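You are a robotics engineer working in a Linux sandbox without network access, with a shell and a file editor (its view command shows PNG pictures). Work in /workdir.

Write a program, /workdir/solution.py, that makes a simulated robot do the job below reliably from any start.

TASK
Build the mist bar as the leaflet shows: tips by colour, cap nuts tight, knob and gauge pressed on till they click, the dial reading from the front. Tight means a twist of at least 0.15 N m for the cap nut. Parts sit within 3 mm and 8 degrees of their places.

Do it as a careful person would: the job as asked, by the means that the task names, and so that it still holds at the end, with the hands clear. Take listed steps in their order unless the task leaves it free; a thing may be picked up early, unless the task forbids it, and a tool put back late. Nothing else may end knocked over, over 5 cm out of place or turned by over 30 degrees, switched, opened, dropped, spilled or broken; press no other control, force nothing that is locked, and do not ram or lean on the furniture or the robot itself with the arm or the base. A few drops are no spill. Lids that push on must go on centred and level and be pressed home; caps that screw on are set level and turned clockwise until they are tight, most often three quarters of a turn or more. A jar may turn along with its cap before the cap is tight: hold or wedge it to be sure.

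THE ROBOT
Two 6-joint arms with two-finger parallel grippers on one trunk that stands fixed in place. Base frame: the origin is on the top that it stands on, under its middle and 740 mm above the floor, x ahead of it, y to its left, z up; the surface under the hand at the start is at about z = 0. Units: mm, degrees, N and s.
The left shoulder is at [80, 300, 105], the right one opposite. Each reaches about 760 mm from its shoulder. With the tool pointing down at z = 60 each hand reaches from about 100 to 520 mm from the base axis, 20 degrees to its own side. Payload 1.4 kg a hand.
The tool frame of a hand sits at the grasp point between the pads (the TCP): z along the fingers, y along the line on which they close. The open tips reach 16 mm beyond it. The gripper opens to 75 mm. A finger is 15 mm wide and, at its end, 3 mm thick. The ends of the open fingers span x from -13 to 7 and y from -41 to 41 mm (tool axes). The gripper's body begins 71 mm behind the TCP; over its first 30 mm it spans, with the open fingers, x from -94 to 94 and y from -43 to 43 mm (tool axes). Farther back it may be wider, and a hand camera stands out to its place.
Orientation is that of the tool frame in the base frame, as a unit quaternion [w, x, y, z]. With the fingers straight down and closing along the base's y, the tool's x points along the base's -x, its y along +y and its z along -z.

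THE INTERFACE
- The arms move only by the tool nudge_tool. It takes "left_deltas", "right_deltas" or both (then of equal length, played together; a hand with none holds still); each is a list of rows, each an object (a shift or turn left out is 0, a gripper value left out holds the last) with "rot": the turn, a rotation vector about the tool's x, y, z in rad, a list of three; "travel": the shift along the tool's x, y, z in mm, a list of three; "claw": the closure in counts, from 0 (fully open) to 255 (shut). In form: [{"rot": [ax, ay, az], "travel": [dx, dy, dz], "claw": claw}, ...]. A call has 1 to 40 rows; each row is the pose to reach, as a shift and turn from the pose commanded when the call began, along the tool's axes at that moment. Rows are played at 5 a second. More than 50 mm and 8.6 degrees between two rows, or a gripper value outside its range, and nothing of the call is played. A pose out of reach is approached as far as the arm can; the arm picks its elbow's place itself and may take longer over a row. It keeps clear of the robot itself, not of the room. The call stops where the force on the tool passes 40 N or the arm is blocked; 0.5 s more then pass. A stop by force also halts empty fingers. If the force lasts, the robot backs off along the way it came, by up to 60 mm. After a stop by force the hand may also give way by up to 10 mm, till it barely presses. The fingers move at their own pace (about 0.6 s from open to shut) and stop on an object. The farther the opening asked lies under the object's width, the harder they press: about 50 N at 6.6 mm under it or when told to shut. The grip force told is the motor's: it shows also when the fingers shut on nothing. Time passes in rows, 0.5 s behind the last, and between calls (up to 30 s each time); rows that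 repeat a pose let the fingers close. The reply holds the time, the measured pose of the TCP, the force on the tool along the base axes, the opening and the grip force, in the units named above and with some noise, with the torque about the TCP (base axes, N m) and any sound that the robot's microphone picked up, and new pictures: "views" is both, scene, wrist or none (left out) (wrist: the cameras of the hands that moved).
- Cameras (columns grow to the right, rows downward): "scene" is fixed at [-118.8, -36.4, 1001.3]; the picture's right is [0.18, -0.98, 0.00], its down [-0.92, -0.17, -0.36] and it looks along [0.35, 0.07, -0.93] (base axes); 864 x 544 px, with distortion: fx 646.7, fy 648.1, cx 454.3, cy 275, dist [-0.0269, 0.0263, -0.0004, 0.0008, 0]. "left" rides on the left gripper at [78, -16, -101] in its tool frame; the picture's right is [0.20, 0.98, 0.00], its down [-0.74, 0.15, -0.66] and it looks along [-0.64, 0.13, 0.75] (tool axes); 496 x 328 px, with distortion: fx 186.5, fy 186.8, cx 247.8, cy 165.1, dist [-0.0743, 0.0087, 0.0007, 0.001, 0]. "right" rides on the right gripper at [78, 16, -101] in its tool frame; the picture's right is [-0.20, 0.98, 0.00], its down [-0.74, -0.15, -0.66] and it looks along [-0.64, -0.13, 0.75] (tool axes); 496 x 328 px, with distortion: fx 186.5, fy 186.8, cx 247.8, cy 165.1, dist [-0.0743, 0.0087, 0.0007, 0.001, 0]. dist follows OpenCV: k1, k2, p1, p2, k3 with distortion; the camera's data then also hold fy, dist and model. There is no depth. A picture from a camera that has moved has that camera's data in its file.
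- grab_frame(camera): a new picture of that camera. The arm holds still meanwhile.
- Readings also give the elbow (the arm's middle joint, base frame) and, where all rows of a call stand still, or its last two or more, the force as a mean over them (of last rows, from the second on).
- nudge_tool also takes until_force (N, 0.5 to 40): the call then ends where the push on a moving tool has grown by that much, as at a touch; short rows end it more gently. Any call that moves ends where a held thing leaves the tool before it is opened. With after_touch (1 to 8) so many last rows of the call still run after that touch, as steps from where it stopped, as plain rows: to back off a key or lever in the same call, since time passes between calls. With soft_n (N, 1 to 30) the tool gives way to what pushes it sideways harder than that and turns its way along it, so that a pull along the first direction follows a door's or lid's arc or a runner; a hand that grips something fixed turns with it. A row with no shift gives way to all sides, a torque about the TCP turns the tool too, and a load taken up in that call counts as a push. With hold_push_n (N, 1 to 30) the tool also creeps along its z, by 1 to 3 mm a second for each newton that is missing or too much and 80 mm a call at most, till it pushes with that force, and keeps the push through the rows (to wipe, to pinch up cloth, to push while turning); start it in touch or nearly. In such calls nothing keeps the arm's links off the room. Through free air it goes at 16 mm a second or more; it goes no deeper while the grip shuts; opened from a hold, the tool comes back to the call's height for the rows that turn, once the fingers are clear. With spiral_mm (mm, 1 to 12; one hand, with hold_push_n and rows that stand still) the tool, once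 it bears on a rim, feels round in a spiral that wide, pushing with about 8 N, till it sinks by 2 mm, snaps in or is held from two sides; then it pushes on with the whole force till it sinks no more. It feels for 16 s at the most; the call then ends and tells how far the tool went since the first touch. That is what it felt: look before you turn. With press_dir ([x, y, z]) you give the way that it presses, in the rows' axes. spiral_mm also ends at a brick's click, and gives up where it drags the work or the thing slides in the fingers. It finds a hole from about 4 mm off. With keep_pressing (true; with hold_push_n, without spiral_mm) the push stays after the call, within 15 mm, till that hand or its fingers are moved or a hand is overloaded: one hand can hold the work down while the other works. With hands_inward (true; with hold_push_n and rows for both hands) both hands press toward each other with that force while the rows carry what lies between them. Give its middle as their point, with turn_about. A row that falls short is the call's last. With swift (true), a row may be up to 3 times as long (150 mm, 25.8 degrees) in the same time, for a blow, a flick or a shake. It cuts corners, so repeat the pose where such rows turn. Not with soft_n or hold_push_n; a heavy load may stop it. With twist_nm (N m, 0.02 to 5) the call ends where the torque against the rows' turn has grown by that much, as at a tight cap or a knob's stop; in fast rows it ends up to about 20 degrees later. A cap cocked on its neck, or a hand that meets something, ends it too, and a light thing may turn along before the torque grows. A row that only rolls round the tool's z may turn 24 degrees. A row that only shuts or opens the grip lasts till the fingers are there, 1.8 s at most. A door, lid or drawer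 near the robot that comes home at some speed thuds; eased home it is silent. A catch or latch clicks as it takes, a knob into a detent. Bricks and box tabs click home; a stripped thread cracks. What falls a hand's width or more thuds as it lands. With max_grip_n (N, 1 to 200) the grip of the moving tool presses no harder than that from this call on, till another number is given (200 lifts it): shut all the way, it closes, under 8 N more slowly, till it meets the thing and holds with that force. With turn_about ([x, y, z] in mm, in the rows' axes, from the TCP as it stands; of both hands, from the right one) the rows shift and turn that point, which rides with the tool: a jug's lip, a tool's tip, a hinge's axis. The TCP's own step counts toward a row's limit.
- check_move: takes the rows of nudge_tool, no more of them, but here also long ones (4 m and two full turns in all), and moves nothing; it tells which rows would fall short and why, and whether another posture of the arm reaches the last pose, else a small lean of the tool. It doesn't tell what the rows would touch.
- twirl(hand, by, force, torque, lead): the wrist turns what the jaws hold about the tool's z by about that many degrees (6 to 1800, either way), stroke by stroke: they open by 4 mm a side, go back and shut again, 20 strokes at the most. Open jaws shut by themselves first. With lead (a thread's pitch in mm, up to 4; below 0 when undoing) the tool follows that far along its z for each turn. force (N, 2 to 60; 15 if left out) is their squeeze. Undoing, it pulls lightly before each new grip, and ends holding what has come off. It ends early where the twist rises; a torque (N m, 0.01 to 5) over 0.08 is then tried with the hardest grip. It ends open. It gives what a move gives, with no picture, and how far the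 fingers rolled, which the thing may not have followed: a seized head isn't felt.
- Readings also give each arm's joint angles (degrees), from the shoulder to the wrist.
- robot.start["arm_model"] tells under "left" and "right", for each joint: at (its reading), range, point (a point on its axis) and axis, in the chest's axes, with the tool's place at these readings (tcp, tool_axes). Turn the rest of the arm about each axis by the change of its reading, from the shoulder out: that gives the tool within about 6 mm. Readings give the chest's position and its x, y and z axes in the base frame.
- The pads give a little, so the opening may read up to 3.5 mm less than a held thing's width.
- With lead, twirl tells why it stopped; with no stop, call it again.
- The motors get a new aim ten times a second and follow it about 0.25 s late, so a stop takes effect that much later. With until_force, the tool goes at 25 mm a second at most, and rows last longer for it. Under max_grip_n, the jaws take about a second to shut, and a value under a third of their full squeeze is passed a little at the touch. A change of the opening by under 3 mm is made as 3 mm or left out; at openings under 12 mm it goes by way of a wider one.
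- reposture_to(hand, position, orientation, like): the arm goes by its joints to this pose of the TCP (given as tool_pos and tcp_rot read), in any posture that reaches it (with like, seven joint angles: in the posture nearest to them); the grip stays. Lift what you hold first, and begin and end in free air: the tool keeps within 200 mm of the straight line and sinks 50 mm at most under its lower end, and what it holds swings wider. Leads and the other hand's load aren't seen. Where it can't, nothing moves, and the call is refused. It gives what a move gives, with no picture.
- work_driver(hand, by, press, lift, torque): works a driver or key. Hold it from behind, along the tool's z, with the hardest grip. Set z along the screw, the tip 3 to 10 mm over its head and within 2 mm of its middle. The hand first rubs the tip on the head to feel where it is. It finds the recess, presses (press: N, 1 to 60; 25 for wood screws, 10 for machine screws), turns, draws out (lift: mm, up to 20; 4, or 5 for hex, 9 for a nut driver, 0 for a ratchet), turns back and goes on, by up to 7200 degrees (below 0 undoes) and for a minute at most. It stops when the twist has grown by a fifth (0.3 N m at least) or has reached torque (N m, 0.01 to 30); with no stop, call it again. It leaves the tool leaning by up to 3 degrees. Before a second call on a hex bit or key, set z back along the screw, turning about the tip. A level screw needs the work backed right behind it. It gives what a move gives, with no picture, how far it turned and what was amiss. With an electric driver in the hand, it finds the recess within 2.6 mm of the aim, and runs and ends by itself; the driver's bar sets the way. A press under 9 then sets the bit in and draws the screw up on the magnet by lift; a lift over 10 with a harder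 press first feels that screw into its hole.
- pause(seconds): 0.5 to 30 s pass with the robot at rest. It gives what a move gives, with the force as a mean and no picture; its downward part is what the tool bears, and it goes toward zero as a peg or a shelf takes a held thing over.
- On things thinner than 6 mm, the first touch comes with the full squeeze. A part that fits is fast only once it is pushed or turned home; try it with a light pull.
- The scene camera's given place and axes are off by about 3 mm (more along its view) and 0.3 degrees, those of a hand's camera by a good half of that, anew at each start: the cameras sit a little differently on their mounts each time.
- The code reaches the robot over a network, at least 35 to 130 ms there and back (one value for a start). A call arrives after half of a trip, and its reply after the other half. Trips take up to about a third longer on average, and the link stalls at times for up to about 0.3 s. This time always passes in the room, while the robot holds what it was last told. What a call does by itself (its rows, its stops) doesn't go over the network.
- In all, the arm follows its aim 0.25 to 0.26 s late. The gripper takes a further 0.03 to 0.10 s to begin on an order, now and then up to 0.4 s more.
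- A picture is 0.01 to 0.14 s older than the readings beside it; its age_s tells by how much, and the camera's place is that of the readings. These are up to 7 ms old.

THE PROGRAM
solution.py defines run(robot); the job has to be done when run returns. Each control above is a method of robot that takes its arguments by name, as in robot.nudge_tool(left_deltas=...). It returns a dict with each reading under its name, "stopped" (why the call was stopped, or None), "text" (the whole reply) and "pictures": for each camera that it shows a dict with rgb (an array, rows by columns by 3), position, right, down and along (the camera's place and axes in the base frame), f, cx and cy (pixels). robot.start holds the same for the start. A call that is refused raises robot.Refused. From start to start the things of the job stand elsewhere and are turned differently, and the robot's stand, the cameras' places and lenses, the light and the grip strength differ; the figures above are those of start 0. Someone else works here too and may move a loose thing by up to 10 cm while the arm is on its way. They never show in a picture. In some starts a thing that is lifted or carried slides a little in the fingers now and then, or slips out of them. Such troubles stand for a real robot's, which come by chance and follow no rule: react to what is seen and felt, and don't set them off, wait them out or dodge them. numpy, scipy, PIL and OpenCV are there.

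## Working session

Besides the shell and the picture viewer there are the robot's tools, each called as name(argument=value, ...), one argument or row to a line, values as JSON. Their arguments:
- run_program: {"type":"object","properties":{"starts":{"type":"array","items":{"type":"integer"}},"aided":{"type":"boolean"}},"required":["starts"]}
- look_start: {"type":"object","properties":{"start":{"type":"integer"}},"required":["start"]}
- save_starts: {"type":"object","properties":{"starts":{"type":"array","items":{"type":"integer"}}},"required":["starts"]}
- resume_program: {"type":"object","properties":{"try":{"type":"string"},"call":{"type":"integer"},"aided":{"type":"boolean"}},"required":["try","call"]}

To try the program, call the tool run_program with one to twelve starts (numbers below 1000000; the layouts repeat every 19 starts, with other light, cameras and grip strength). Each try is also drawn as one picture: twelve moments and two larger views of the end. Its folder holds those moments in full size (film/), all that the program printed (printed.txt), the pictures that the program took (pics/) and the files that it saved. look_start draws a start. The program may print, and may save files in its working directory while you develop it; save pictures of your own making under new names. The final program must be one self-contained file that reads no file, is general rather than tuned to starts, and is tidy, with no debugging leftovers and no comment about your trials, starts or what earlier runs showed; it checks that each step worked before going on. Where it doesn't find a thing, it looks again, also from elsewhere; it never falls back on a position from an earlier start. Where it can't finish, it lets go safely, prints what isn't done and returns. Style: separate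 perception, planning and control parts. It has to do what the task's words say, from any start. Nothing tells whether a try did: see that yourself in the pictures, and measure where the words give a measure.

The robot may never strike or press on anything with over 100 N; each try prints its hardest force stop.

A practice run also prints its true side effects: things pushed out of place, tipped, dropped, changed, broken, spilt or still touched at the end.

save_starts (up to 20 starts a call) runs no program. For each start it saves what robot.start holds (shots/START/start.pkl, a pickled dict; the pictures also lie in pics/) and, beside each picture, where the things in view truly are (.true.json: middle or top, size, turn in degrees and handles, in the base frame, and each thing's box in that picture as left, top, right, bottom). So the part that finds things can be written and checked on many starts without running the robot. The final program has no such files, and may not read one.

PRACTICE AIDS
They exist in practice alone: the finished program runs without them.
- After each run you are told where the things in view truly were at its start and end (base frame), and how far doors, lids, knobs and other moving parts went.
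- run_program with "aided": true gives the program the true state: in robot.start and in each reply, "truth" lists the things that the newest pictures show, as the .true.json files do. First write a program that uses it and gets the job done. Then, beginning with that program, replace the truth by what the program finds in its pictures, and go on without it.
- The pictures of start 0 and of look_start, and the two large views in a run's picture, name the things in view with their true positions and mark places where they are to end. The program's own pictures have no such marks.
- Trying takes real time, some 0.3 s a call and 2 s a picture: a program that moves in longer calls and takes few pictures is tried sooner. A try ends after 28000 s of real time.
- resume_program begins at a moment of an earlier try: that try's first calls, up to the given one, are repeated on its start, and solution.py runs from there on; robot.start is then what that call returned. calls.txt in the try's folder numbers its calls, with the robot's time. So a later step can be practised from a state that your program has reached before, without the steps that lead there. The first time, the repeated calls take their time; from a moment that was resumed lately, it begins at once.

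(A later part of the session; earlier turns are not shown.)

```bash
cd /workdir; cat src/e*
```

```text
# =============================================================================
# Perception: finding the boards, the leaflet and the parts
# =============================================================================

CELL = 2.0
TABLE_X, TABLE_Y = np.arange(0, 640, CELL), np.arange(-720, 720, CELL)
TABLE_GRID = np.stack(np.meshgrid(TABLE_X, TABLE_Y, indexing="ij"), -1)


def top_view(pictures, height, solids):
    """For each cell of a level plane, the share of each colour in the pictures that show it."""
    votes = np.zeros(TABLE_GRID.shape[:2] + (len(COLOURS),), "f4")
    for picture in pictures:
        distance = np.hypot(flat_distance(TABLE_GRID, picture.eye), picture.eye[2] - height)
        rows, columns = np.nonzero(distance < 460)
        pixels = picture.pixels(np.c_[TABLE_GRID[rows, columns], np.full(len(rows), height)])
        shown = picture.lens.shows(pixels)
        rows, columns, (across, down) = rows[shown], columns[shown], pixels[shown].round().astype(int).T
        rays = picture.lens.rays[::4, ::4] @ picture.camera[:3, :3].T
        depth = nearest_hit(picture.eye, rays.reshape(-1, 3), solids + picture.gripper()).reshape(rays.shape[:2])
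        clear = ndimage.minimum_filter(depth, 3)[down // 4, across // 4] > distance[rows, columns] - 6
        votes[rows, columns, picture.colours[down, across]] += clear * (200 / distance[rows, columns]) ** 2
    return votes / (votes.sum(-1, keepdims=True) + 0.05)


def share_of(view, *colours):
    return view[..., [COLOURS.index(colour) for colour in colours]].sum(-1)


def read_cells(image, points):
    """The values of a top view at some points."""
    cells = (np.asarray(points)[..., :2] - TABLE_GRID[0, 0]) / CELL
    return ndimage.map_coordinates(image, np.moveaxis(cells, -1, 0), order=1)


def best_rectangle(inside, outside, size, yaws):
    """The pose and score of the rectangle that `inside` fills best while `outside` surrounds it."""
    steps = np.arange(-norm(size) // 2 - 14, norm(size) // 2 + 15, CELL)
    grid = np.stack(np.meshgrid(steps, steps, [0], indexing="ij"), -1)[:, :, 0] - steps.mean() * np.array([1, 1, 0])
    best = -np.inf, None
    for yaw in yaws:
        beyond = (np.abs(grid @ turn(yaw * Z_AXIS))[..., :2] - np.array(size) / 2).max(-1)
        bands = (beyond > -10) & (beyond <= 0), (beyond > 0) & (beyond < 10)
        scores = sum(cv2.filter2D(image, -1, band.astype("f4") / band.sum(), borderType=cv2.BORDER_CONSTANT)
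                     for image, band in zip((inside, outside), bands)) / 2
        if scores.max() > best[0]:
            best = scores.max(), flat_pose(*TABLE_GRID[np.unravel_index(scores.argmax(), scores.shape)], yaw)
    return best


def find_leaflet(low_view):
    """The leaflet, by the line on which it meets the table; None if there is none."""
    paper = share_of(low_view, "white", "grey") * (TABLE_GRID[..., 0] > 330)
    score, frame = best_rectangle(paper, share_of(low_view, "table"), (30, LEAFLET_WIDTH), rad(np.arange(-30, 31)))
    return Fixture([(LEAFLET_BLOCK, pose())], frame @ pose(-12 * X_AXIS)) if score > 0.5 else None


def find_boards(low_view, strip_view):
    """The boards, from top views at the heights of their plates and of their strips."""
    def likelihood(board):
        """Dark holes tell which board it is and which way round; in doubt, its strip is at the back."""
        return read_cells(dark, apply(board.pose, board.layout.holes)).mean() + 0.2 * board.pose[0, 1]

    grey, table = (share_of(low_view + strip_view, *colours) / 2 for colours in (("grey", "white"), ("table",)))
    dark = cv2.blur(share_of(strip_view, "black"), (3, 3))
    boards = []
    for _ in BOARD_LAYOUTS:
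        score, frame = best_rectangle(grey, table, BOARD_SIZE, rad(np.arange(0, 180, 2)))
        if score < 0.6:
            break
        grey[flat_distance(TABLE_GRID, frame[:3, 3]) < 90] = 0
        choices = [Fixture(BOARD_BLOCKS + layout.pegs, frame @ flat_pose(0, 0, yaw), layout)
                   for layout in BOARD_LAYOUTS for yaw in (0, np.pi)]
        boards.append(max(choices, key=likelihood))
    return boards


@dataclass(eq=False)
class Part:
    kind: Kind
    pose: np.ndarray
    score: float = 0.0

    @property
    def middle(self):
        return apply(self.pose, self.kind.shape.middle)

    @property
    def axis(self):
        return self.pose[:3, 2]

    @property
    def upright(self):
        return self.axis[2] > 0.95

    @property
    def keyed(self):
        """Whether its turn about its axis is known and has to be kept track of."""
        return self.kind is GAUGE and self.upright

    def solids(self):
        return [(self.kind.shape, self.pose)]


FAIR_SCORE, GOOD_SCORE, SURE_SCORE = 0.7, 1.1, 1.35  # of sightings
POINTING_ERROR = 0.5  # pixels by which a calibrated picture may be off


def nearest_views(pictures, point, solids, count):
    """The pictures with the closest clear view of a point."""
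    def clear(picture):
        way = point - picture.eye
        return (picture.lens.shows(picture.pixels(point), 8)
                and nearest_hit(picture.eye, unit(way)[None], solids + picture.gripper())[0] > norm(way) - 15)
    return list(itertools.islice(filter(clear, sorted(pictures, key=lambda picture: norm(picture.eye - point))), count))


def best_shift(sightings, spread, error=POINTING_ERROR):
    """The shift of the things sighted that fits the sightings best, if it is about as large as `spread`."""
    shift = np.zeros(3)
    for tolerance in (np.inf, 9, 9):
        normal, pull = np.diag(np.array(spread, float) ** -2), np.zeros(3)
        for seen in sightings:
            pixel, slopes = jacobian(seen.picture.pixels, seen.point + shift)
            weight, miss = np.linalg.inv(np.linalg.inv(seen.precision) + error ** 2 * np.eye(2)), seen.pixel - pixel
            weight /= 1 + miss @ weight @ miss / tolerance
            normal, pull = normal + slopes.T @ weight @ slopes, pull + slopes.T @ weight @ (miss + slopes @ shift)
        shift = np.linalg.solve(normal, pull)
    return shift


def located(part, views, solids, reach):
    """The part, shifted by up to `reach` mm along the table to where the pictures show it, and scored there."""
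    def sightings(frame, reach):
        found = [sight(view, part.kind.shape, frame, solids + view.gripper(),
                       int(np.ceil(reach / view.mm_per_pixel(part.middle)))) for view in views]
        return [seen for seen in found if seen]
    fair = [seen for seen in sightings(part.pose, reach) if seen.score > FAIR_SCORE]
    if not fair:
        return Part(part.kind, part.pose)
    frame = shifted(part.pose, best_shift(fair, (30, 30, 0.01)))
    if abs(part.axis[2]) < 0.9:
        motions = np.array([np.r_[X_AXIS, 0, 0, 0], np.r_[Y_AXIS, 0, 0, 0],
                            pivot(frame, apply(frame, part.kind.shape.middle), 0.2 * Z_AXIS)])
        frame = fitted(fair[0].picture, part.kind.shape, frame, solids + fair[0].picture.gripper(), motions)
    scores = sorted((seen.score for seen in sightings(frame, 0.5)), reverse=True)
    return Part(part.kind, frame, float(np.mean(scores[:max(2, len(scores) - 1)] or 0)))


def needle_turn(views):
    """By how much to turn the gauge about its axis for its x to point to the top of the dial.

    Each view is a picture with the gauge's pose in it. The needle is the longest thin dark line from the middle.
    """
    angles, radii = rad(np.arange(0, 360, 2)), np.arange(3, 13)
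    face = np.dstack([np.outer(np.cos(angles), radii), np.outer(np.sin(angles), radii)])
    face = np.pad(face, ((0, 0), (0, 0), (0, 1)), constant_values=GAUGE.shape.top)
    evidence = 0
    for picture, frame in views:
        grey = cv2.remap(smoothed(picture)[0][..., 1], picture.pixels(apply(frame, face)).astype("f4"), None, cv2.INTER_LINEAR)
        line = np.minimum(np.roll(grey, 12, 0), np.roll(grey, -12, 0)) - grey
        evidence = evidence + np.sort(line, 1)[:, :6].mean(1).clip(0)
    return wrap(angles[ndimage.gaussian_filter1d(evidence, 1.5, mode="wrap").argmax()] - NEEDLE_ANGLE)


def colour_spots(kind, views):
    """Points where the top views show a spot of the kind's colour, the most distinct first."""
    size = 2 * int(kind.shape.radius / CELL / 1.5) + 1
    shares = [view @ credit_for(kind.colour) ** 3 for view in views.values()]
    contrast = np.array([cv2.blur(share, (size, size)) - cv2.blur(share, (3 * size,) * 2) for share in shares])
    best = contrast.max(0)
    rows, columns = np.nonzero((best == ndimage.maximum_filter(best, size + 2)) & (best > 0.15))
    heights = np.array(list(views))[contrast[:, rows, columns].argmax(0)]
    return np.c_[TABLE_GRID[rows, columns], heights][np.argsort(-best[rows, columns])]


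class Scene:
    """What is known of the things on the table."""

    VIEW_HEIGHTS = 3, STRIP_TOP, 24, 40

    def __init__(self, arms):
        self.robot_solids = [(MAST, pose())] + [(ARM_FOOT, pose(arm.base)) for arm in arms]
        self.bar = self.leaflet = self.patch_colours = self.bare_table = None
        self.boards, self.loose, self.marks = [], [], []
        self.stacks = [[] for _ in PORT_PLACES]  # the parts on each port

    @property
    def fitted(self):
        return [part for stack in self.stacks for part in stack]

    def fixed_solids(self):
        fixtures = [fixture for fixture in (self.bar, self.leaflet, *self.boards) if fixture]
        return self.robot_solids + [solid for fixture in fixtures for solid in fixture.solids()]

    def solids(self, without=None):
        return self.fixed_solids() + [solid for part in self.loose + self.fitted if part is not without
                                      for solid in part.solids()]

    def port(self, number):
        """The pose of a port's mouth."""
        return self.bar.pose @ pose(PORT_PLACES[number])

    def on_table(self, point, margin=0):
        return abs(point[1] - self.bar.pose[1, 3]) < TABLE_HALF_WIDTH - margin

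    def calibrate(self, pictures):
        """Finds the bar and calibrates the arms against it. Tells whether that worked."""
        found = find_bar(pictures)
        if found is None:
            return False
        self.bar, self.patch_colours, patches = found
        fingers = [mark for picture in pictures if picture.opening > 10 for mark in finger_marks(picture)]
        adjust(fingers + patches, 6)
        for reach in (8, 3):
            self.marks = fingers + [mark for picture in pictures for mark in port_marks(picture, self.bar, reach)]
            adjust(self.marks)
        return True

    def port_sightings(self, arm):
        return sum(mark.thing is self.bar and mark.picture.arm is arm for mark in self.marks)

    def bar_shift(self, picture, held=()):
        """How far the ports lie from their known places, as this one picture has it."""
        sightings = []
        for number, shape in enumerate(PORT_SHAPES):
            others = [solid for solid in self.solids() if solid[0] is not shape] + picture.gripper() + list(held)
            seen = sight(picture, shape, self.port(number), others, 4)
            if seen and seen.edge_score > 0.3 and seen.colour_score > 0.3:
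                sightings.append(seen)
        return best_shift(sightings, (2, 2, 2), 0.2)

    def mouth(self, picture, number, held):
        """The point on the table under a port's axis, or under the peg that stands in it, as this picture has it."""
        shift = self.bar_shift(picture, held)
        for peg in (part for part in self.stacks[number] if part.kind in (STRAINER, SPOOL)):
            seen = sight(picture, peg.kind.shape, shifted(peg.pose, shift), self.solids(peg) + picture.gripper() + held, 2)
            if seen and seen.score > GOOD_SCORE:
                shift = shift + best_shift([seen], (0.4, 0.4, 0.01), 0.2)
        return self.port(number)[:3, 3] * (1, 1, 0) + shift

    def refine_calibration(self, pictures):
        """Adds the standing parts to the marks, which carries the calibration to all of the table."""
        for part in (part for part in self.loose if part.axis[2] > 0.99 and part.score > GOOD_SCORE):
            solids = self.solids(without=part)
            for picture in nearest_views(pictures, part.middle, solids, 10):
                seen = sight(picture, part.kind.shape, part.pose, solids + picture.gripper(), 3)
                if seen and seen.score > GOOD_SCORE and seen.share > 0.8 and norm(picture.eye - part.middle) < 400:
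                    self.marks.append(Mark(part, part.kind.shape.middle, picture, seen.pixel, seen.precision))
        adjust(self.marks)

    def find_fixtures(self, pictures):
        low_view, strip_view = (top_view(pictures, height, self.robot_solids + self.bar.solids())
                                for height in self.VIEW_HEIGHTS[:2])
        self.bare_table = share_of(low_view, "table") > 0.6
        self.leaflet = find_leaflet(low_view)
        self.boards = find_boards(low_view, strip_view)

    def missing(self, kind):
        return kind.count - sum(part.kind is kind for part in self.loose + self.fitted)

    def find_parts(self, pictures):
        """Looks in the pictures for all parts whose place is not known."""
        tall = self.robot_solids + [solid for fixture in (self.bar, self.leaflet) if fixture for solid in fixture.solids()]
        views = {height: top_view(pictures, height, tall) for height in self.VIEW_HEIGHTS}
        found = []
        for kind in filter(self.missing, KINDS):
            own = []
            points = filter(self.may_hold_part, [*self.seats(kind), *colour_spots(kind, views)])
            for point in itertools.islice(points, 8 + 4 * kind.count):
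                if sum(part.score > SURE_SCORE for part in own) >= self.missing(kind):
                    break
                part = self.examine(kind, point, pictures)
                rivals = [other for other in own if flat_distance(part.middle, other.middle) < 11]
                if part.score > max([FAIR_SCORE] + [other.score for other in rivals]) and self.may_hold_part(part.middle):
                    own = [other for other in own if other not in rivals] + [part]
            found += own
        for part in sorted(found, key=lambda part: -part.score):
            if self.missing(part.kind) and self.may_hold_part(part.middle):
                self.add_loose(part, pictures)

    def add_loose(self, part, pictures):
        if part.keyed:
            solids = self.solids()
            views = [(view, located(part, [view], solids, 3).pose) for view in nearest_views(pictures, part.middle, solids, 4)]
            part.pose = part.pose @ flat_pose(0, 0, needle_turn(views) if views else 0)
        self.loose.append(part)

    def seat_of(self, kind, port):
        """The pose of a part that is home on a port."""
        return raised(self.port(port), kind.fit.seat - PORT_TOP)

    def seen_on(self, port, kind, picture):
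        """The part of this kind that the picture shows on a port, at its height there; None if there is none."""
        seat = self.seat_of(kind, port)
        shift, others = self.bar_shift(picture, [(kind.shape, seat)]), self.solids() + picture.gripper()
        found = [(seen, lift) for lift in (0, 4, 9, 15)
                 if (seen := sight(picture, kind.shape, raised(shifted(seat, shift), lift), others, 3, 0.1))]
        trace('   seen_on', [(lift, round(seen.edge_score, 2), round(seen.colour_score, 2), round(best_shift([seen], (0.3, 0.3, 10))[2], 1)) for seen, lift in found])  #DEV
        seen, lift = max(found, default=(None, 0), key=lambda each: each[0].score)
        if not seen or seen.score < FAIR_SCORE:
            return None
        return Part(kind, raised(seat, lift + best_shift([seen], (0.3, 0.3, 10))[2]), seen.score)

    def may_hold_part(self, point):
        """Whether a point is on the table and clear of everything known that may look like a part."""
        point = np.r_[point[:2], 20]
        holes = [apply(board.pose, hole) for board in self.boards for hole in board.layout.holes]
        taken = holes + [part.middle for part in self.loose] + [self.port(number)[:3, 3] for number in range(5)]
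        solids = self.robot_solids + self.bar.solids()[1:] + (self.leaflet.solids() if self.leaflet else [])
        return self.on_table(point) and flat_distance(taken, point).min() > 11 and clearances(point[None], solids)[0] > 3

    def seats(self, kind):
        """The places where the boards hold parts of a kind."""
        return [apply(board.pose, seat) for board in self.boards for owner, seat in board.layout.seats if owner is kind]

    def floor_at(self, point):
        """The height of the level surface on which a part would rest at a point."""
        flats = [solid for solid in self.fixed_solids() if isinstance(solid[0], Convex)]
        return max(0.0, 100 - nearest_hit(np.r_[point[:2], 100], -Z_AXIS[None], flats)[0])

    def poses_at(self, kind, point):
        """The poses in which a part may rest with its colour at a point of the table."""
        for seat in self.seats(kind):
            if flat_distance(seat, point) < 9:
                return [pose(seat)]
        shape, floor = kind.shape, self.floor_at(point)
        coloured = [band for band, material in enumerate(shape.materials) if material == kind.colour]
        along = np.mean(shape.profile[coloured, 1]) - shape.middle[2]
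        rotations = [(turn(yaw * Z_AXIS) @ turn(lean * Y_AXIS), height) for lean, height in shape.rests()
                     for yaw in rad(np.arange(0, 360, 24) if np.sin(lean) > 0.1 else [0])]
        return [pose(np.r_[point[:2] - along * rotation[:2, 2], floor + height] - rotation @ shape.middle, rotation)
                for rotation, height in rotations]

    def examine(self, kind, point, pictures):
        """The best reading of the pictures as a part of this kind near a point."""
        solids = self.solids()
        views = nearest_views(pictures, point, solids, 5)
        guesses = [located(Part(kind, frame), views[:1], solids, 8) for frame in self.poses_at(kind, point)]
        guesses = sorted(guesses, key=lambda part: -part.score - abs(part.axis[2]) ** 9)[:4]
        return max((located(part, views, solids, 5) for part in guesses), key=lambda part: part.score + 0.04 * part.axis[2])


class Hold:
    """A part between the fingers."""

    def __init__(self, picture, part):
        self.kind, self.grip = part.kind, inverse(picture.tool) @ part.pose
        axis = self.grip[:3, 2]
        aligning = turn_vector(turn_onto(axis, unit(axis * (1, 0, 1))))
        self.grip = pose(apply(self.grip, part.kind.grip.height * Z_AXIS), turn(aligning) @ self.grip[:3, :3]) @ pose(
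            -part.kind.grip.height * Z_AXIS)
        self.height_known = False

    def corners(self):
        """Points that enclose the part, in the tool's frame."""
        shape = self.kind.shape
        return apply(self.grip, list(itertools.product(*[(-shape.radius, shape.radius)] * 2, (shape.bottom, shape.top))))

    def motions(self, tool, slide, swing):
        """The steps that the part can take between the pads."""
        frame, (x, y, z) = tool @ self.grip, tool[:3, :3].T
        steps = [np.r_[size * axis, 0, 0, 0] for size, axis in ((0.7, x), (0.4, y), (slide, z))]
        return np.array(steps + [pivot(frame, apply(frame, self.kind.grip.height * Z_AXIS), swing * y)])

    def seen_in(self, picture, solids):
        """The part's pose as the picture shows it, after following any slip in the fingers; None if it is not there."""
        tool, shape, others = picture.tool, self.kind.shape, solids + picture.gripper()
        seen = sight(picture, shape, tool @ self.grip, others, 3)
        if not seen or seen.score < FAIR_SCORE or norm(seen.pixel - picture.pixels(seen.point)) > 2:
            swings = [moved(tool @ self.grip, self.motions(tool, 0, swing)[-1]) for swing in rad(np.arange(-60, 61, 10))]
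            found = [(seen, frame) for frame in swings if (seen := sight(picture, shape, frame, others, 12))]
            seen, frame = max(found, default=(None, None), key=lambda each: each[0].score + 0.3 * each[1][:3, 2] @ tool[:3, :3] @ self.grip[:3, 2])
            if not seen or seen.score < FAIR_SCORE:
                return None
            self.grip, self.height_known = inverse(tool) @ shifted(frame, best_shift([seen], (1, 1, 3))), False
            self.grip = inverse(tool) @ fitted(picture, shape, tool @ self.grip, others, self.motions(tool, 2, 0.1))
        return fitted(picture, shape, tool @ self.grip, others, self.motions(tool, 0.3, 0.02))

    def stands_at(self, picture, frame, height):
        """Takes note of the true height of the part's foot, which one camera can't tell from its distance."""
        ray = unit(frame[:3, 3] - picture.eye)
        self.grip = inverse(picture.tool) @ shifted(frame, ray * (height - frame[2, 3]) / ray[2])
        self.height_known = True
```

```bash
cd /workdir; cat src/f*; cat src/g*
```

```text
# =============================================================================
# Planning: grasps, detours over the table, and paths
# =============================================================================

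DOWNWARD = np.diag([-1.0, 1.0, -1.0])
TRAVEL_HEIGHT = 88.0          # of the lowest point of the hand and of what it holds
SPINS = rad(np.arange(0, 360, 15))
UPRIGHT_TILTS, OTHER_TILTS = rad([0, -10, 10, 20, 30]), rad([-39, -36, -24, -12, 0, 12, 24, 36, 42, 46])
STROKE = -SPINS[:7]           # the turns through which the hand takes a cap nut between two grips
DETOUR_COST = 6.0
NO_WAY, cost_of = (np.inf, None), itemgetter(0)


def pointing(yaw, tilt=0.0):
    """The orientation of a tool whose fingers point down and lean by `tilt` toward the heading `yaw`."""
    return turn(yaw * Z_AXIS) @ turn(-tilt * Y_AXIS) @ DOWNWARD


@lru_cache(maxsize=None)
def gripper_points(openings):
    """Points that cover the gripper at some openings, and the extra room that each should have."""
    pieces = [(piece.surface(gap) + side * opening / 2 * Y_AXIS, room) for opening in openings for side in FINGERS
              for piece, gap, room in zip(FINGERS[side], (5, 11), (0, 1))]
    pieces += [(block.surface(30), 5) for block in GRIPPER_BLOCKS]
    return np.vstack([points for points, _ in pieces]), np.concatenate([[room] * len(points) for points, room in pieces])


def room_around(arm, tools, openings, solids):
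    """For each tool pose, how much room the gripper and its camera have to spare."""
    points, needed = gripper_points(openings)
    camera = apply(arm.nominal_mount, CAMERA_BLOCK.corners)
    points, needed = np.vstack([points, camera]), np.r_[needed, [5] * len(camera)]
    placed = points @ np.swapaxes(tools[:, :3, :3], 1, 2) + tools[:, None, :3, 3]
    return (np.minimum(clearances(placed, solids), placed[..., 2]) - needed).min(1)


def reach_costs(arm, tools):
    """For each tool pose, how awkward it is for the arm; inf where it is out of reach."""
    joints = arm.solve(tools)
    miss = arm.tool(joints) - tools
    low, high = arm.usable_limits()
    spare = deg(np.minimum(joints - low, high - joints)).min(-1)
    reached = (norm(miss[..., :3, 3], axis=-1) < 0.5) & (np.abs(miss[..., :3, :3]).max((-1, -2)) < 0.005) & (spare > 1.5)
    ends = arm.chain(joints)[1][..., [1, 2, 3, 5], :]
    links = np.linspace(ends[..., :-1, :], ends[..., 1:, :], 7)
    room = np.minimum(flat_distance(links, (0, 0)) - 100, flat_distance(links, arm.base * (1, -1, 1)) - 150).min((0, -1))
    costs = (10 - spare).clip(0) ** 2 / 20 + 0.4 * joints[..., 5] ** 2 + (40 - room).clip(0) ** 2 / 400
    return np.where(reached & (room > 0), costs, np.inf)


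def pose_costs(arm, tools, openings, solids):
    """For each tool pose, how hard it is to work there, coming from above; inf where it can't be done."""
    costs = np.full(len(tools), np.inf)
    near = np.flatnonzero((tools[:, 2, 2] < -0.55) & (flat_distance(tools[:, :3, 3], arm.base) < 700))
    if len(near):
        costs[near] = reach_costs(arm, np.array([tools[near], raised(tools[near], 30)])).max(0)
    reached = np.flatnonzero(np.isfinite(costs))
    if len(reached):
        room = room_around(arm, tools[reached], openings, solids)
        costs[reached] += np.where(room > 0.3, (6 - room).clip(0) ** 2 / 4, np.inf)
    return costs


def stances(frame):
    """The poses that look the same as this one for a round part, and have a level y for the pads to close along."""
    axis = frame[:3, 2]
    if abs(axis[2]) > 0.95:
        return [frame @ flat_pose(0, 0, spin) for spin in SPINS]
    across = unit(np.cross(Z_AXIS, axis))
    return [pose(frame[:3, 3], np.c_[np.cross(side * across, axis), side * across, axis]) for side in (-1, 1)]


def grasp_at(kind, stance, tilt, floor):
    """The tool's pose for taking a part, with the fingertips as deep as the floor allows."""
    rotation = pointing(heading_of(stance[:3, 1]) - np.pi / 2, tilt)
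    tool = pose(apply(stance, kind.grip.height * Z_AXIS) + (kind.grip.depth - FINGER_REACH) * rotation[:, 2], rotation)
    lowest = max(floor + 1, apply(stance, kind.grip.height * Z_AXIS)[2] - kind.grip.depth)
    return shifted(tool, (lowest - apply(tool, FINGERTIP)[:, 2].min()) * rotation[:, 2] / rotation[2, 2])


@dataclass
class Move:
    """One hand takes a part and brings it to another pose."""
    arm: Arm
    part: Part
    grasp: np.ndarray     # the tool's pose when it takes the part
    opening: float        # of the fingers as they come down
    goal: np.ndarray      # the part's pose at the end
    release: np.ndarray   # the tool's pose there
    cost: float


class Planner:
    """Chooses the arm, the grasp and any detours by which a part gets to its place."""

    def __init__(self, scene, arms):
        self.scene, self.arms = scene, arms
        self.failures = []  # moves that went wrong

    def distrust(self, kind, arm, tools):
        """For each tool pose, an extra cost for being like one at which a move went wrong."""
        costs = np.zeros(len(tools))
        for move in (move for move in self.failures if move.arm is arm and move.part.kind is kind):
            for failed in (move.grasp, move.release):
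                alike = np.einsum("nij,ij->n", tools[:, :3, :3], failed[:3, :3]) > 1 + 2 * np.cos(rad(25))
                costs += (flat_distance(tools[:, :3, 3], failed[:3, 3]) < 20) * (1 + 2 * alike)
        return costs

    def grasps(self, part, arm, tilts):
        """For each way of holding the part, the best grasp, as (grip, tool pose, opening, cost).

        The grip is the tool's pose in the part's frame.
        """
        kind, solids, floor = part.kind, self.scene.solids(without=part), self.scene.floor_at(part.middle)
        frames = stances(part.pose)
        groups = [frames] if len(frames) > 2 and not part.keyed else [[frame] for frame in frames]
        for group, tilt in itertools.product(groups, tilts):
            tools = np.array([grasp_at(kind, frame, tilt, floor) for frame in group])
            openings = [kind.grip.width + spare for spare in (14, 8)]
            costs = np.array([pose_costs(arm, tools, (opening, kind.grip.width), solids) + extra
                              for opening, extra in zip(openings, (0, 1.5))]) + self.distrust(kind, arm, tools)
            width, best = np.unravel_index(costs.argmin(), costs.shape)
            if np.isfinite(costs.min()):
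                grip = inverse(part.pose if part.keyed else group[best]) @ tools[best]
                yield grip, tools[best], openings[width], costs.min()

    def moves(self, part, goals, short=0.0):
        """For each arm and goal, the best move there, if there is one. The hand lets go `short` above the goal."""
        kind, solids = part.kind, self.scene.solids(without=part)
        tilts = UPRIGHT_TILTS if part.upright else OTHER_TILTS
        best = {}
        for arm in self.arms:
            for grip, grasp, opening, cost in self.grasps(part, arm, tilts):
                lean = deg(np.arccos(-grasp[2, 2].clip(-1, 1)))
                for number, goal in enumerate(goals):
                    frames = np.array([goal] if part.keyed else stances(goal))
                    costs = pose_costs(arm, raised(frames @ grip, short), (kind.grip.width + 8,), solids)
                    if kind is NUT and short:
                        costs = np.max([np.roll(costs, steps) for steps in range(len(STROKE))], 0)
                    costs += cost + (lean / 10) ** 2 * part.upright + self.distrust(kind, arm, frames @ grip)
                    if costs.min() < getattr(best.get((arm, number)), "cost", np.inf):
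                        frame = frames[costs.argmin()]
                        best[arm, number] = Move(arm, part, grasp, opening, frame, frame @ grip, costs.min())
        return sorted(best.values(), key=lambda move: move.cost)

    def free_spots(self, part, arms, count):
        """Open places on the table that the arms reach with ease."""
        points = np.pad(TABLE_GRID[::8, ::8], ((0, 0), (0, 0), (0, 1)), constant_values=2)
        bare = ndimage.distance_transform_edt(self.scene.bare_table)[::8, ::8] * CELL
        room = clearances(points, self.scene.solids(without=part), 70.0)
        awkward = sum((np.abs(flat_distance(points, arm.base) - 300) - 70).clip(0) for arm in arms)
        merit = np.where((bare > 12) & (room > 20), room - 0.4 * awkward - 0.03 * flat_distance(points, part.middle), -np.inf)
        spots = []
        while len(spots) < count and np.isfinite(merit.max()):
            spots.append(points[np.unravel_index(merit.argmax(), merit.shape)] * (1, 1, 0))
            merit[flat_distance(points, spots[-1]) < 45] = -np.inf
        return spots

    def resting_places(self, part):
        """Poses on the table in which the part may be put down: first the upright ones, then those on its side."""
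        shape = part.kind.shape
        spots = [spot for arms in (self.arms, *zip(self.arms)) for spot in self.free_spots(part, arms, len(arms) + 1)]
        yield [flat_pose(*spot[:2], 0) for spot in spots]
        if not part.upright:
            lean, height = min(shape.rests(), key=lambda rest: abs(rest[0] - np.pi / 2))
            yield [pose(spot + height * Z_AXIS, turn(yaw * Z_AXIS) @ turn(lean * Y_AXIS)) @ pose(-shape.middle)
                   for spot in spots[::2] for yaw in SPINS[::3]]

    def best_way(self, part, goal, detours):
        """The cost and the first move of the easiest way to the goal by at most so many stops on the table."""
        fit = part.kind.fit
        ways = [(move.cost, move) for move in self.moves(part, [goal], fit.release - fit.seat)] if part.upright else []
        for rests in self.resting_places(part) if detours else []:
            if min(ways, default=NO_WAY, key=cost_of)[0] < (2 if part.upright else np.inf) * DETOUR_COST:
                break
            for move in self.moves(part, rests)[:8]:
                onward, _ = self.best_way(Part(part.kind, move.goal), goal, detours - 1)
                ways.append((DETOUR_COST + move.cost + onward, move))
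                if detours > 1 and np.isfinite(onward):
                    break
        return min([NO_WAY] + ways, key=cost_of)

    def next_move(self, kind, goal):
        """The first move of the easiest way to bring a part of this kind to the goal; None if there is no way."""
        parts = [part for part in self.scene.loose if part.kind is kind]
        for detours in range(3):
            cost, move = min([NO_WAY] + [self.best_way(part, goal, detours) for part in parts], key=cost_of)
            if cost < (np.inf if detours else 2 * DETOUR_COST):
                break
        return move


class HoleSearch:
    """Where to aim a part next, given that the camera may be a little off and where the part did not go in.

    Places are offsets from the hole as seen, along and across the camera's line of sight.
    """

    DOUBT, CAPTURE = np.array([1.5, 0.7]), 0.7

    def __init__(self):
        self.places = np.stack(np.meshgrid(*[np.arange(-5, 5.1, 0.25)] * 2), -1)
        self.odds = (1 + ((self.places / self.DOUBT) ** 2).sum(-1) / 4) ** -3

    def next_place(self):
        return self.places.reshape(-1, 2)[ndimage.gaussian_filter(self.odds, 2).argmax()]

    def rule_out(self, place):
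        self.odds *= 1 - 0.8 * np.exp(-(norm(self.places - place, axis=-1) / self.CAPTURE) ** 2 / 2)


def above(tool, held=()):
    """The tool pose, raised if need be till the gripper and the points that it holds are at travel height."""
    lowest = apply(tool, np.vstack([gripper_points((40,))[0], *held]))[:, 2].min()
    return raised(tool, max(0.0, TRAVEL_HEIGHT - lowest))


def route(arm, start, end, solids):
    """Joint readings that lead from one raised posture to another, drawn in and up where that is needed."""
    shares = np.linspace(0, 1, 25)[:, None]
    plain = start + shares * (end - start)
    tools = arm.tool(plain)
    tools[:, 2, 3] = np.linspace(tools[0, 2, 3], tools[-1, 2, 3], len(tools))
    inward = unit((arm.base - tools[:, :3, 3]) * (1, 1, 0))
    choices = []
    for pull, lift in ((0, 0), (50, 10), (100, 30), (150, 60), (-50, 30), (-100, 60)):
        path = arm.solve(shifted(tools, np.sin(np.pi * shares) * (pull * inward + lift * Z_AXIS)), plain)
        room = room_around(arm, arm.tool(path), (40,), solids)
        choices.append((room.min(), path[1:]))
        if room.min() > min(12, room[0] - 1, room[-1] - 1):
            break
    return max(choices, key=lambda choice: choice[0])[1]


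def arm_solids(arm, joints, opening):
    """An arm's links and gripper as obstacles, each with its pose."""
    ends = arm.chain(joints)[1][[1, 2, 3, 5]]
    links = [(cylinder(50, norm(end - start)), pose(start, turn_onto(Z_AXIS, unit(end - start))))
             for start, end in zip(ends, ends[1:])]
    tool = arm.tool(joints)
    return links + [(solid, tool @ frame) for solid, frame in gripper_solids(opening)]


# =============================================================================
# Control: moving one hand
# =============================================================================

FULL_OPENING = 75.0
ROWS_PER_CALL = 20
SHOULDER, WRIST = [1], [3, 4]  # the joints that lift the tool, and those that swing it sideways
JOINT_LAG = rad([0.17, 0.24, 0.2, 0.27, 0.2, 0.2])  # by which friction keeps each joint behind its aim


class Trouble(Exception):
    """A step did not go as planned."""


class Stopped(Trouble):
    """The robot ended a move early. `twist` is the clockwise torque (N m) that it felt then."""

    def __init__(self, message, twist):
        super().__init__(message)
        self.twist = twist


class Hand:
    """One arm with its gripper and camera. All poses given to it are true poses."""

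    def __init__(self, robot, side):
        self.robot, self.side = robot, side
        start, view = robot.start, robot.start["pictures"][side]
        self.arm = Arm(start["arm_model"][side], pose(start["chest position"], squared_up(start["chest axes"])), None)
        self.arm.nominal_mount = inverse(self.arm.home_tool) @ self.read_camera(view)
        self.lens = Lens(view)
        self.take_in(start)
        self.aim = self.joints

    @staticmethod
    def read_camera(view):
        return pose(view["position"], squared_up([view["right"], view["down"], view["along"]]))

    def take_in(self, reply):
        """Updates the hand's state from a reply."""
        w, x, y, z = reply[self.side + "_tcp_rot"]
        reading = pose(reply[self.side + "_tool_pos"], Rotation.from_quat([x, y, z, w]).as_matrix())
        view = (reply.get("pictures") or {}).get(self.side)
        if view:
            reading[:3, :3] = (self.read_camera(view) @ inverse(self.arm.nominal_mount))[:3, :3]
        joints = rad(reply[self.side + "_joint angles"])[self.arm.real]
        self.joints = self.arm.solve_read(reading, joints, (joints - 0.1, joints + 0.1), 3)
        self.opening = reply[self.side + "_width"]
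        self.reply = reply
        self.picture = Picture(view["rgb"], self.lens, self.arm, self.joints, self.opening) if view else None

    @property
    def tool(self):
        return self.arm.tool(self.joints)

    def strides(self, waypoints, speed):
        """How many rows each step between some joint readings takes at `speed` mm a second."""
        tools = self.arm.read_tool(waypoints)
        turns = Rotation.from_matrix(tools[1:, :3, :3] @ np.swapaxes(tools[:-1, :3, :3], 1, 2)).magnitude()
        return np.maximum(norm(np.diff(tools[:, :3, 3], axis=0), axis=1) / (0.2 * speed), turns / rad(7)) + 1e-9

    def play(self, path, opening=None, look=False, **options):
        """Sends the aim along a path of joint readings, a row or more each."""
        path = np.vstack([self.aim, path])
        path = np.vstack([np.linspace(start, end, int(np.ceil(rows / 1.1)) + 1)[1:]
                          for start, end, rows in zip(path, path[1:], self.strides(path, 200))])
        for first in range(0, len(path), ROWS_PER_CALL):
            piece = path[first:first + ROWS_PER_CALL]
            steps = inverse(self.arm.read_tool(self.aim)) @ self.arm.read_tool(piece)
            rows = [{"travel": step[:3, 3].tolist(), "rot": turn_vector(step[:3, :3]).tolist()} for step in steps]
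            if opening is not None:
                for row in rows:
                    row["claw"] = int(round(255 * np.clip(1 - opening / FULL_OPENING, 0, 1)))
            views = "wrist" if look and first + ROWS_PER_CALL >= len(path) else "none"
            self.take_in(self.robot.nudge_tool(**{self.side + "_deltas": rows}, views=views, **options))
            self.aim = piece[-1]
            why, twist = self.reply["stopped"], self.twist
            if why or "out of reach" in self.reply["text"]:
                short = norm(step_between(self.tool, self.arm.tool(self.aim))[:3])
                self.relax()
                trace('  STOP', why, short, [line for line in self.reply["text"].split('\n') if 'reach' in line], calls())  #DEV
                if why or short > 12:
                    raise Stopped(f"the {self.side} hand was stopped: {why or 'out of reach'}", twist)

    def relax(self):
        """Sets the aim to where the hand is, as a call that falls short leaves the aim at an unknown place."""
        self.aim = self.joints
        reading = self.arm.read_tool(self.aim)
        self.take_in(self.robot.reposture_to(
            hand=self.side, position=reading[:3, 3].tolist(), like=self.reply[self.side + "_joint angles"],
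            orientation=np.roll(Rotation.from_matrix(reading[:3, :3]).as_quat(), 1).tolist()))

    def hold(self, rows=1, **options):
        self.play([self.aim] * rows, **options)

    def look(self):
        """A picture from where the hand is now."""
        if self.picture is None:
            self.hold(look=True)
        return self.picture

    def follow(self, waypoints, speed=150.0, **options):
        """Goes smoothly through closely spaced joint readings, at most at `speed` mm a second."""
        waypoints = np.vstack([self.aim, waypoints])
        progress = np.r_[0, np.cumsum(self.strides(waypoints, speed))]
        pace = np.minimum(1, 0.4 + 0.3 * np.arange(500))
        paces = next(paces for paces in (np.minimum(pace[:count], pace[:count][::-1]) for count in range(1, 500))
                     if paces.sum() >= progress[-1])
        marks = np.cumsum(paces) / paces.sum() * progress[-1]
        path = np.stack([np.interp(marks, progress, joint) for joint in waypoints.T], -1)
        self.play(list(path) + [path[-1]] * options.get("look", False), **options)

    def aim_for(self, joints):
        """The aim that should bring the joints to rest at these readings, given their friction."""
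        way = joints - self.joints
        lag = self.aim - self.joints
        lag = np.sign(way) * np.clip(np.sign(way) * lag, 0.5 * JOINT_LAG, 3 * JOINT_LAG)
        lag = np.where(np.abs(way) > rad(0.7), np.sign(way) * JOINT_LAG, lag)
        aim = np.where(np.abs(way) > rad(0.04), joints + lag, self.aim)
        return aim.clip(*self.arm.limits)

    def glide(self, target, speed=60.0, **options):
        """Moves the tool along a straight line."""
        start = self.tool
        step = step_between(start, target)
        shares = np.linspace(0, 1, 2 + int(norm(step[:3]) / 8 + norm(step[3:]) / 0.1))[1:]
        path = self.arm.solve(np.array([moved(start, share * step) for share in shares]),
                              np.tile(self.joints, (len(shares), 1)))
        self.follow(path + self.aim_for(path[-1]) - path[-1], speed, **options)

    def slopes(self, point):
        """For each joint, how a point that rides with the tool moves as the joint turns."""
        _, points, axes = self.arm.chain(self.arm.true_joints(self.joints, self.arm.errors))
        return np.cross(axes, point - self.arm.drift(self.arm.errors) - points)

    def inch(self, point, shift, moving, rows=1, **options):
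        """Shifts a point that rides with the tool by turning only some joints. Friction keeps the others still."""
        way = np.zeros(6)
        way[moving] = np.linalg.lstsq(self.slopes(point)[moving].T, shift, rcond=None)[0]
        aim = np.where(np.abs(way) > rad(0.06), self.aim_for(self.joints + way), self.joints)
        self.play([aim - way * (1 - row / rows) for row in range(1, rows + 1)], **options)

    def wiggle(self, size=rad(1.2), **options):
        """Stirs with the wrist, which works a part that has caught its hole further in."""
        angles = np.arange(0, 4 * np.pi, np.pi / 3)
        path = np.tile(self.aim, (len(angles) + 1, 1))
        path[:-1, WRIST] += size * np.c_[np.cos(angles), np.sin(angles)]
        self.play(list(path), **options)

    def press(self, force, **options):
        """Pushes straight down with this force (N). Tells whether a click was heard."""
        self.play([self.joints + self.arm.lead_for(self.joints, -force * Z_AXIS)] * 3, **options)
        return any(sound in self.reply["text"].partition("heard:")[2] for sound in ("snap", "click"))

    @property
    def twist(self):
        """The torque (N m) with which the hand turns clockwise, seen from above."""
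        return self.reply[self.side + "_ft_torque"][2]

    def ease(self):
        """Takes the strain off the joints, so that the hand does not spring when it lets go."""
        self.play([self.joints])

    def close(self, force):
        self.hold(2, opening=0, max_grip_n=force, look=True)

    def open(self, opening):
        self.hold(2, opening=opening)
```

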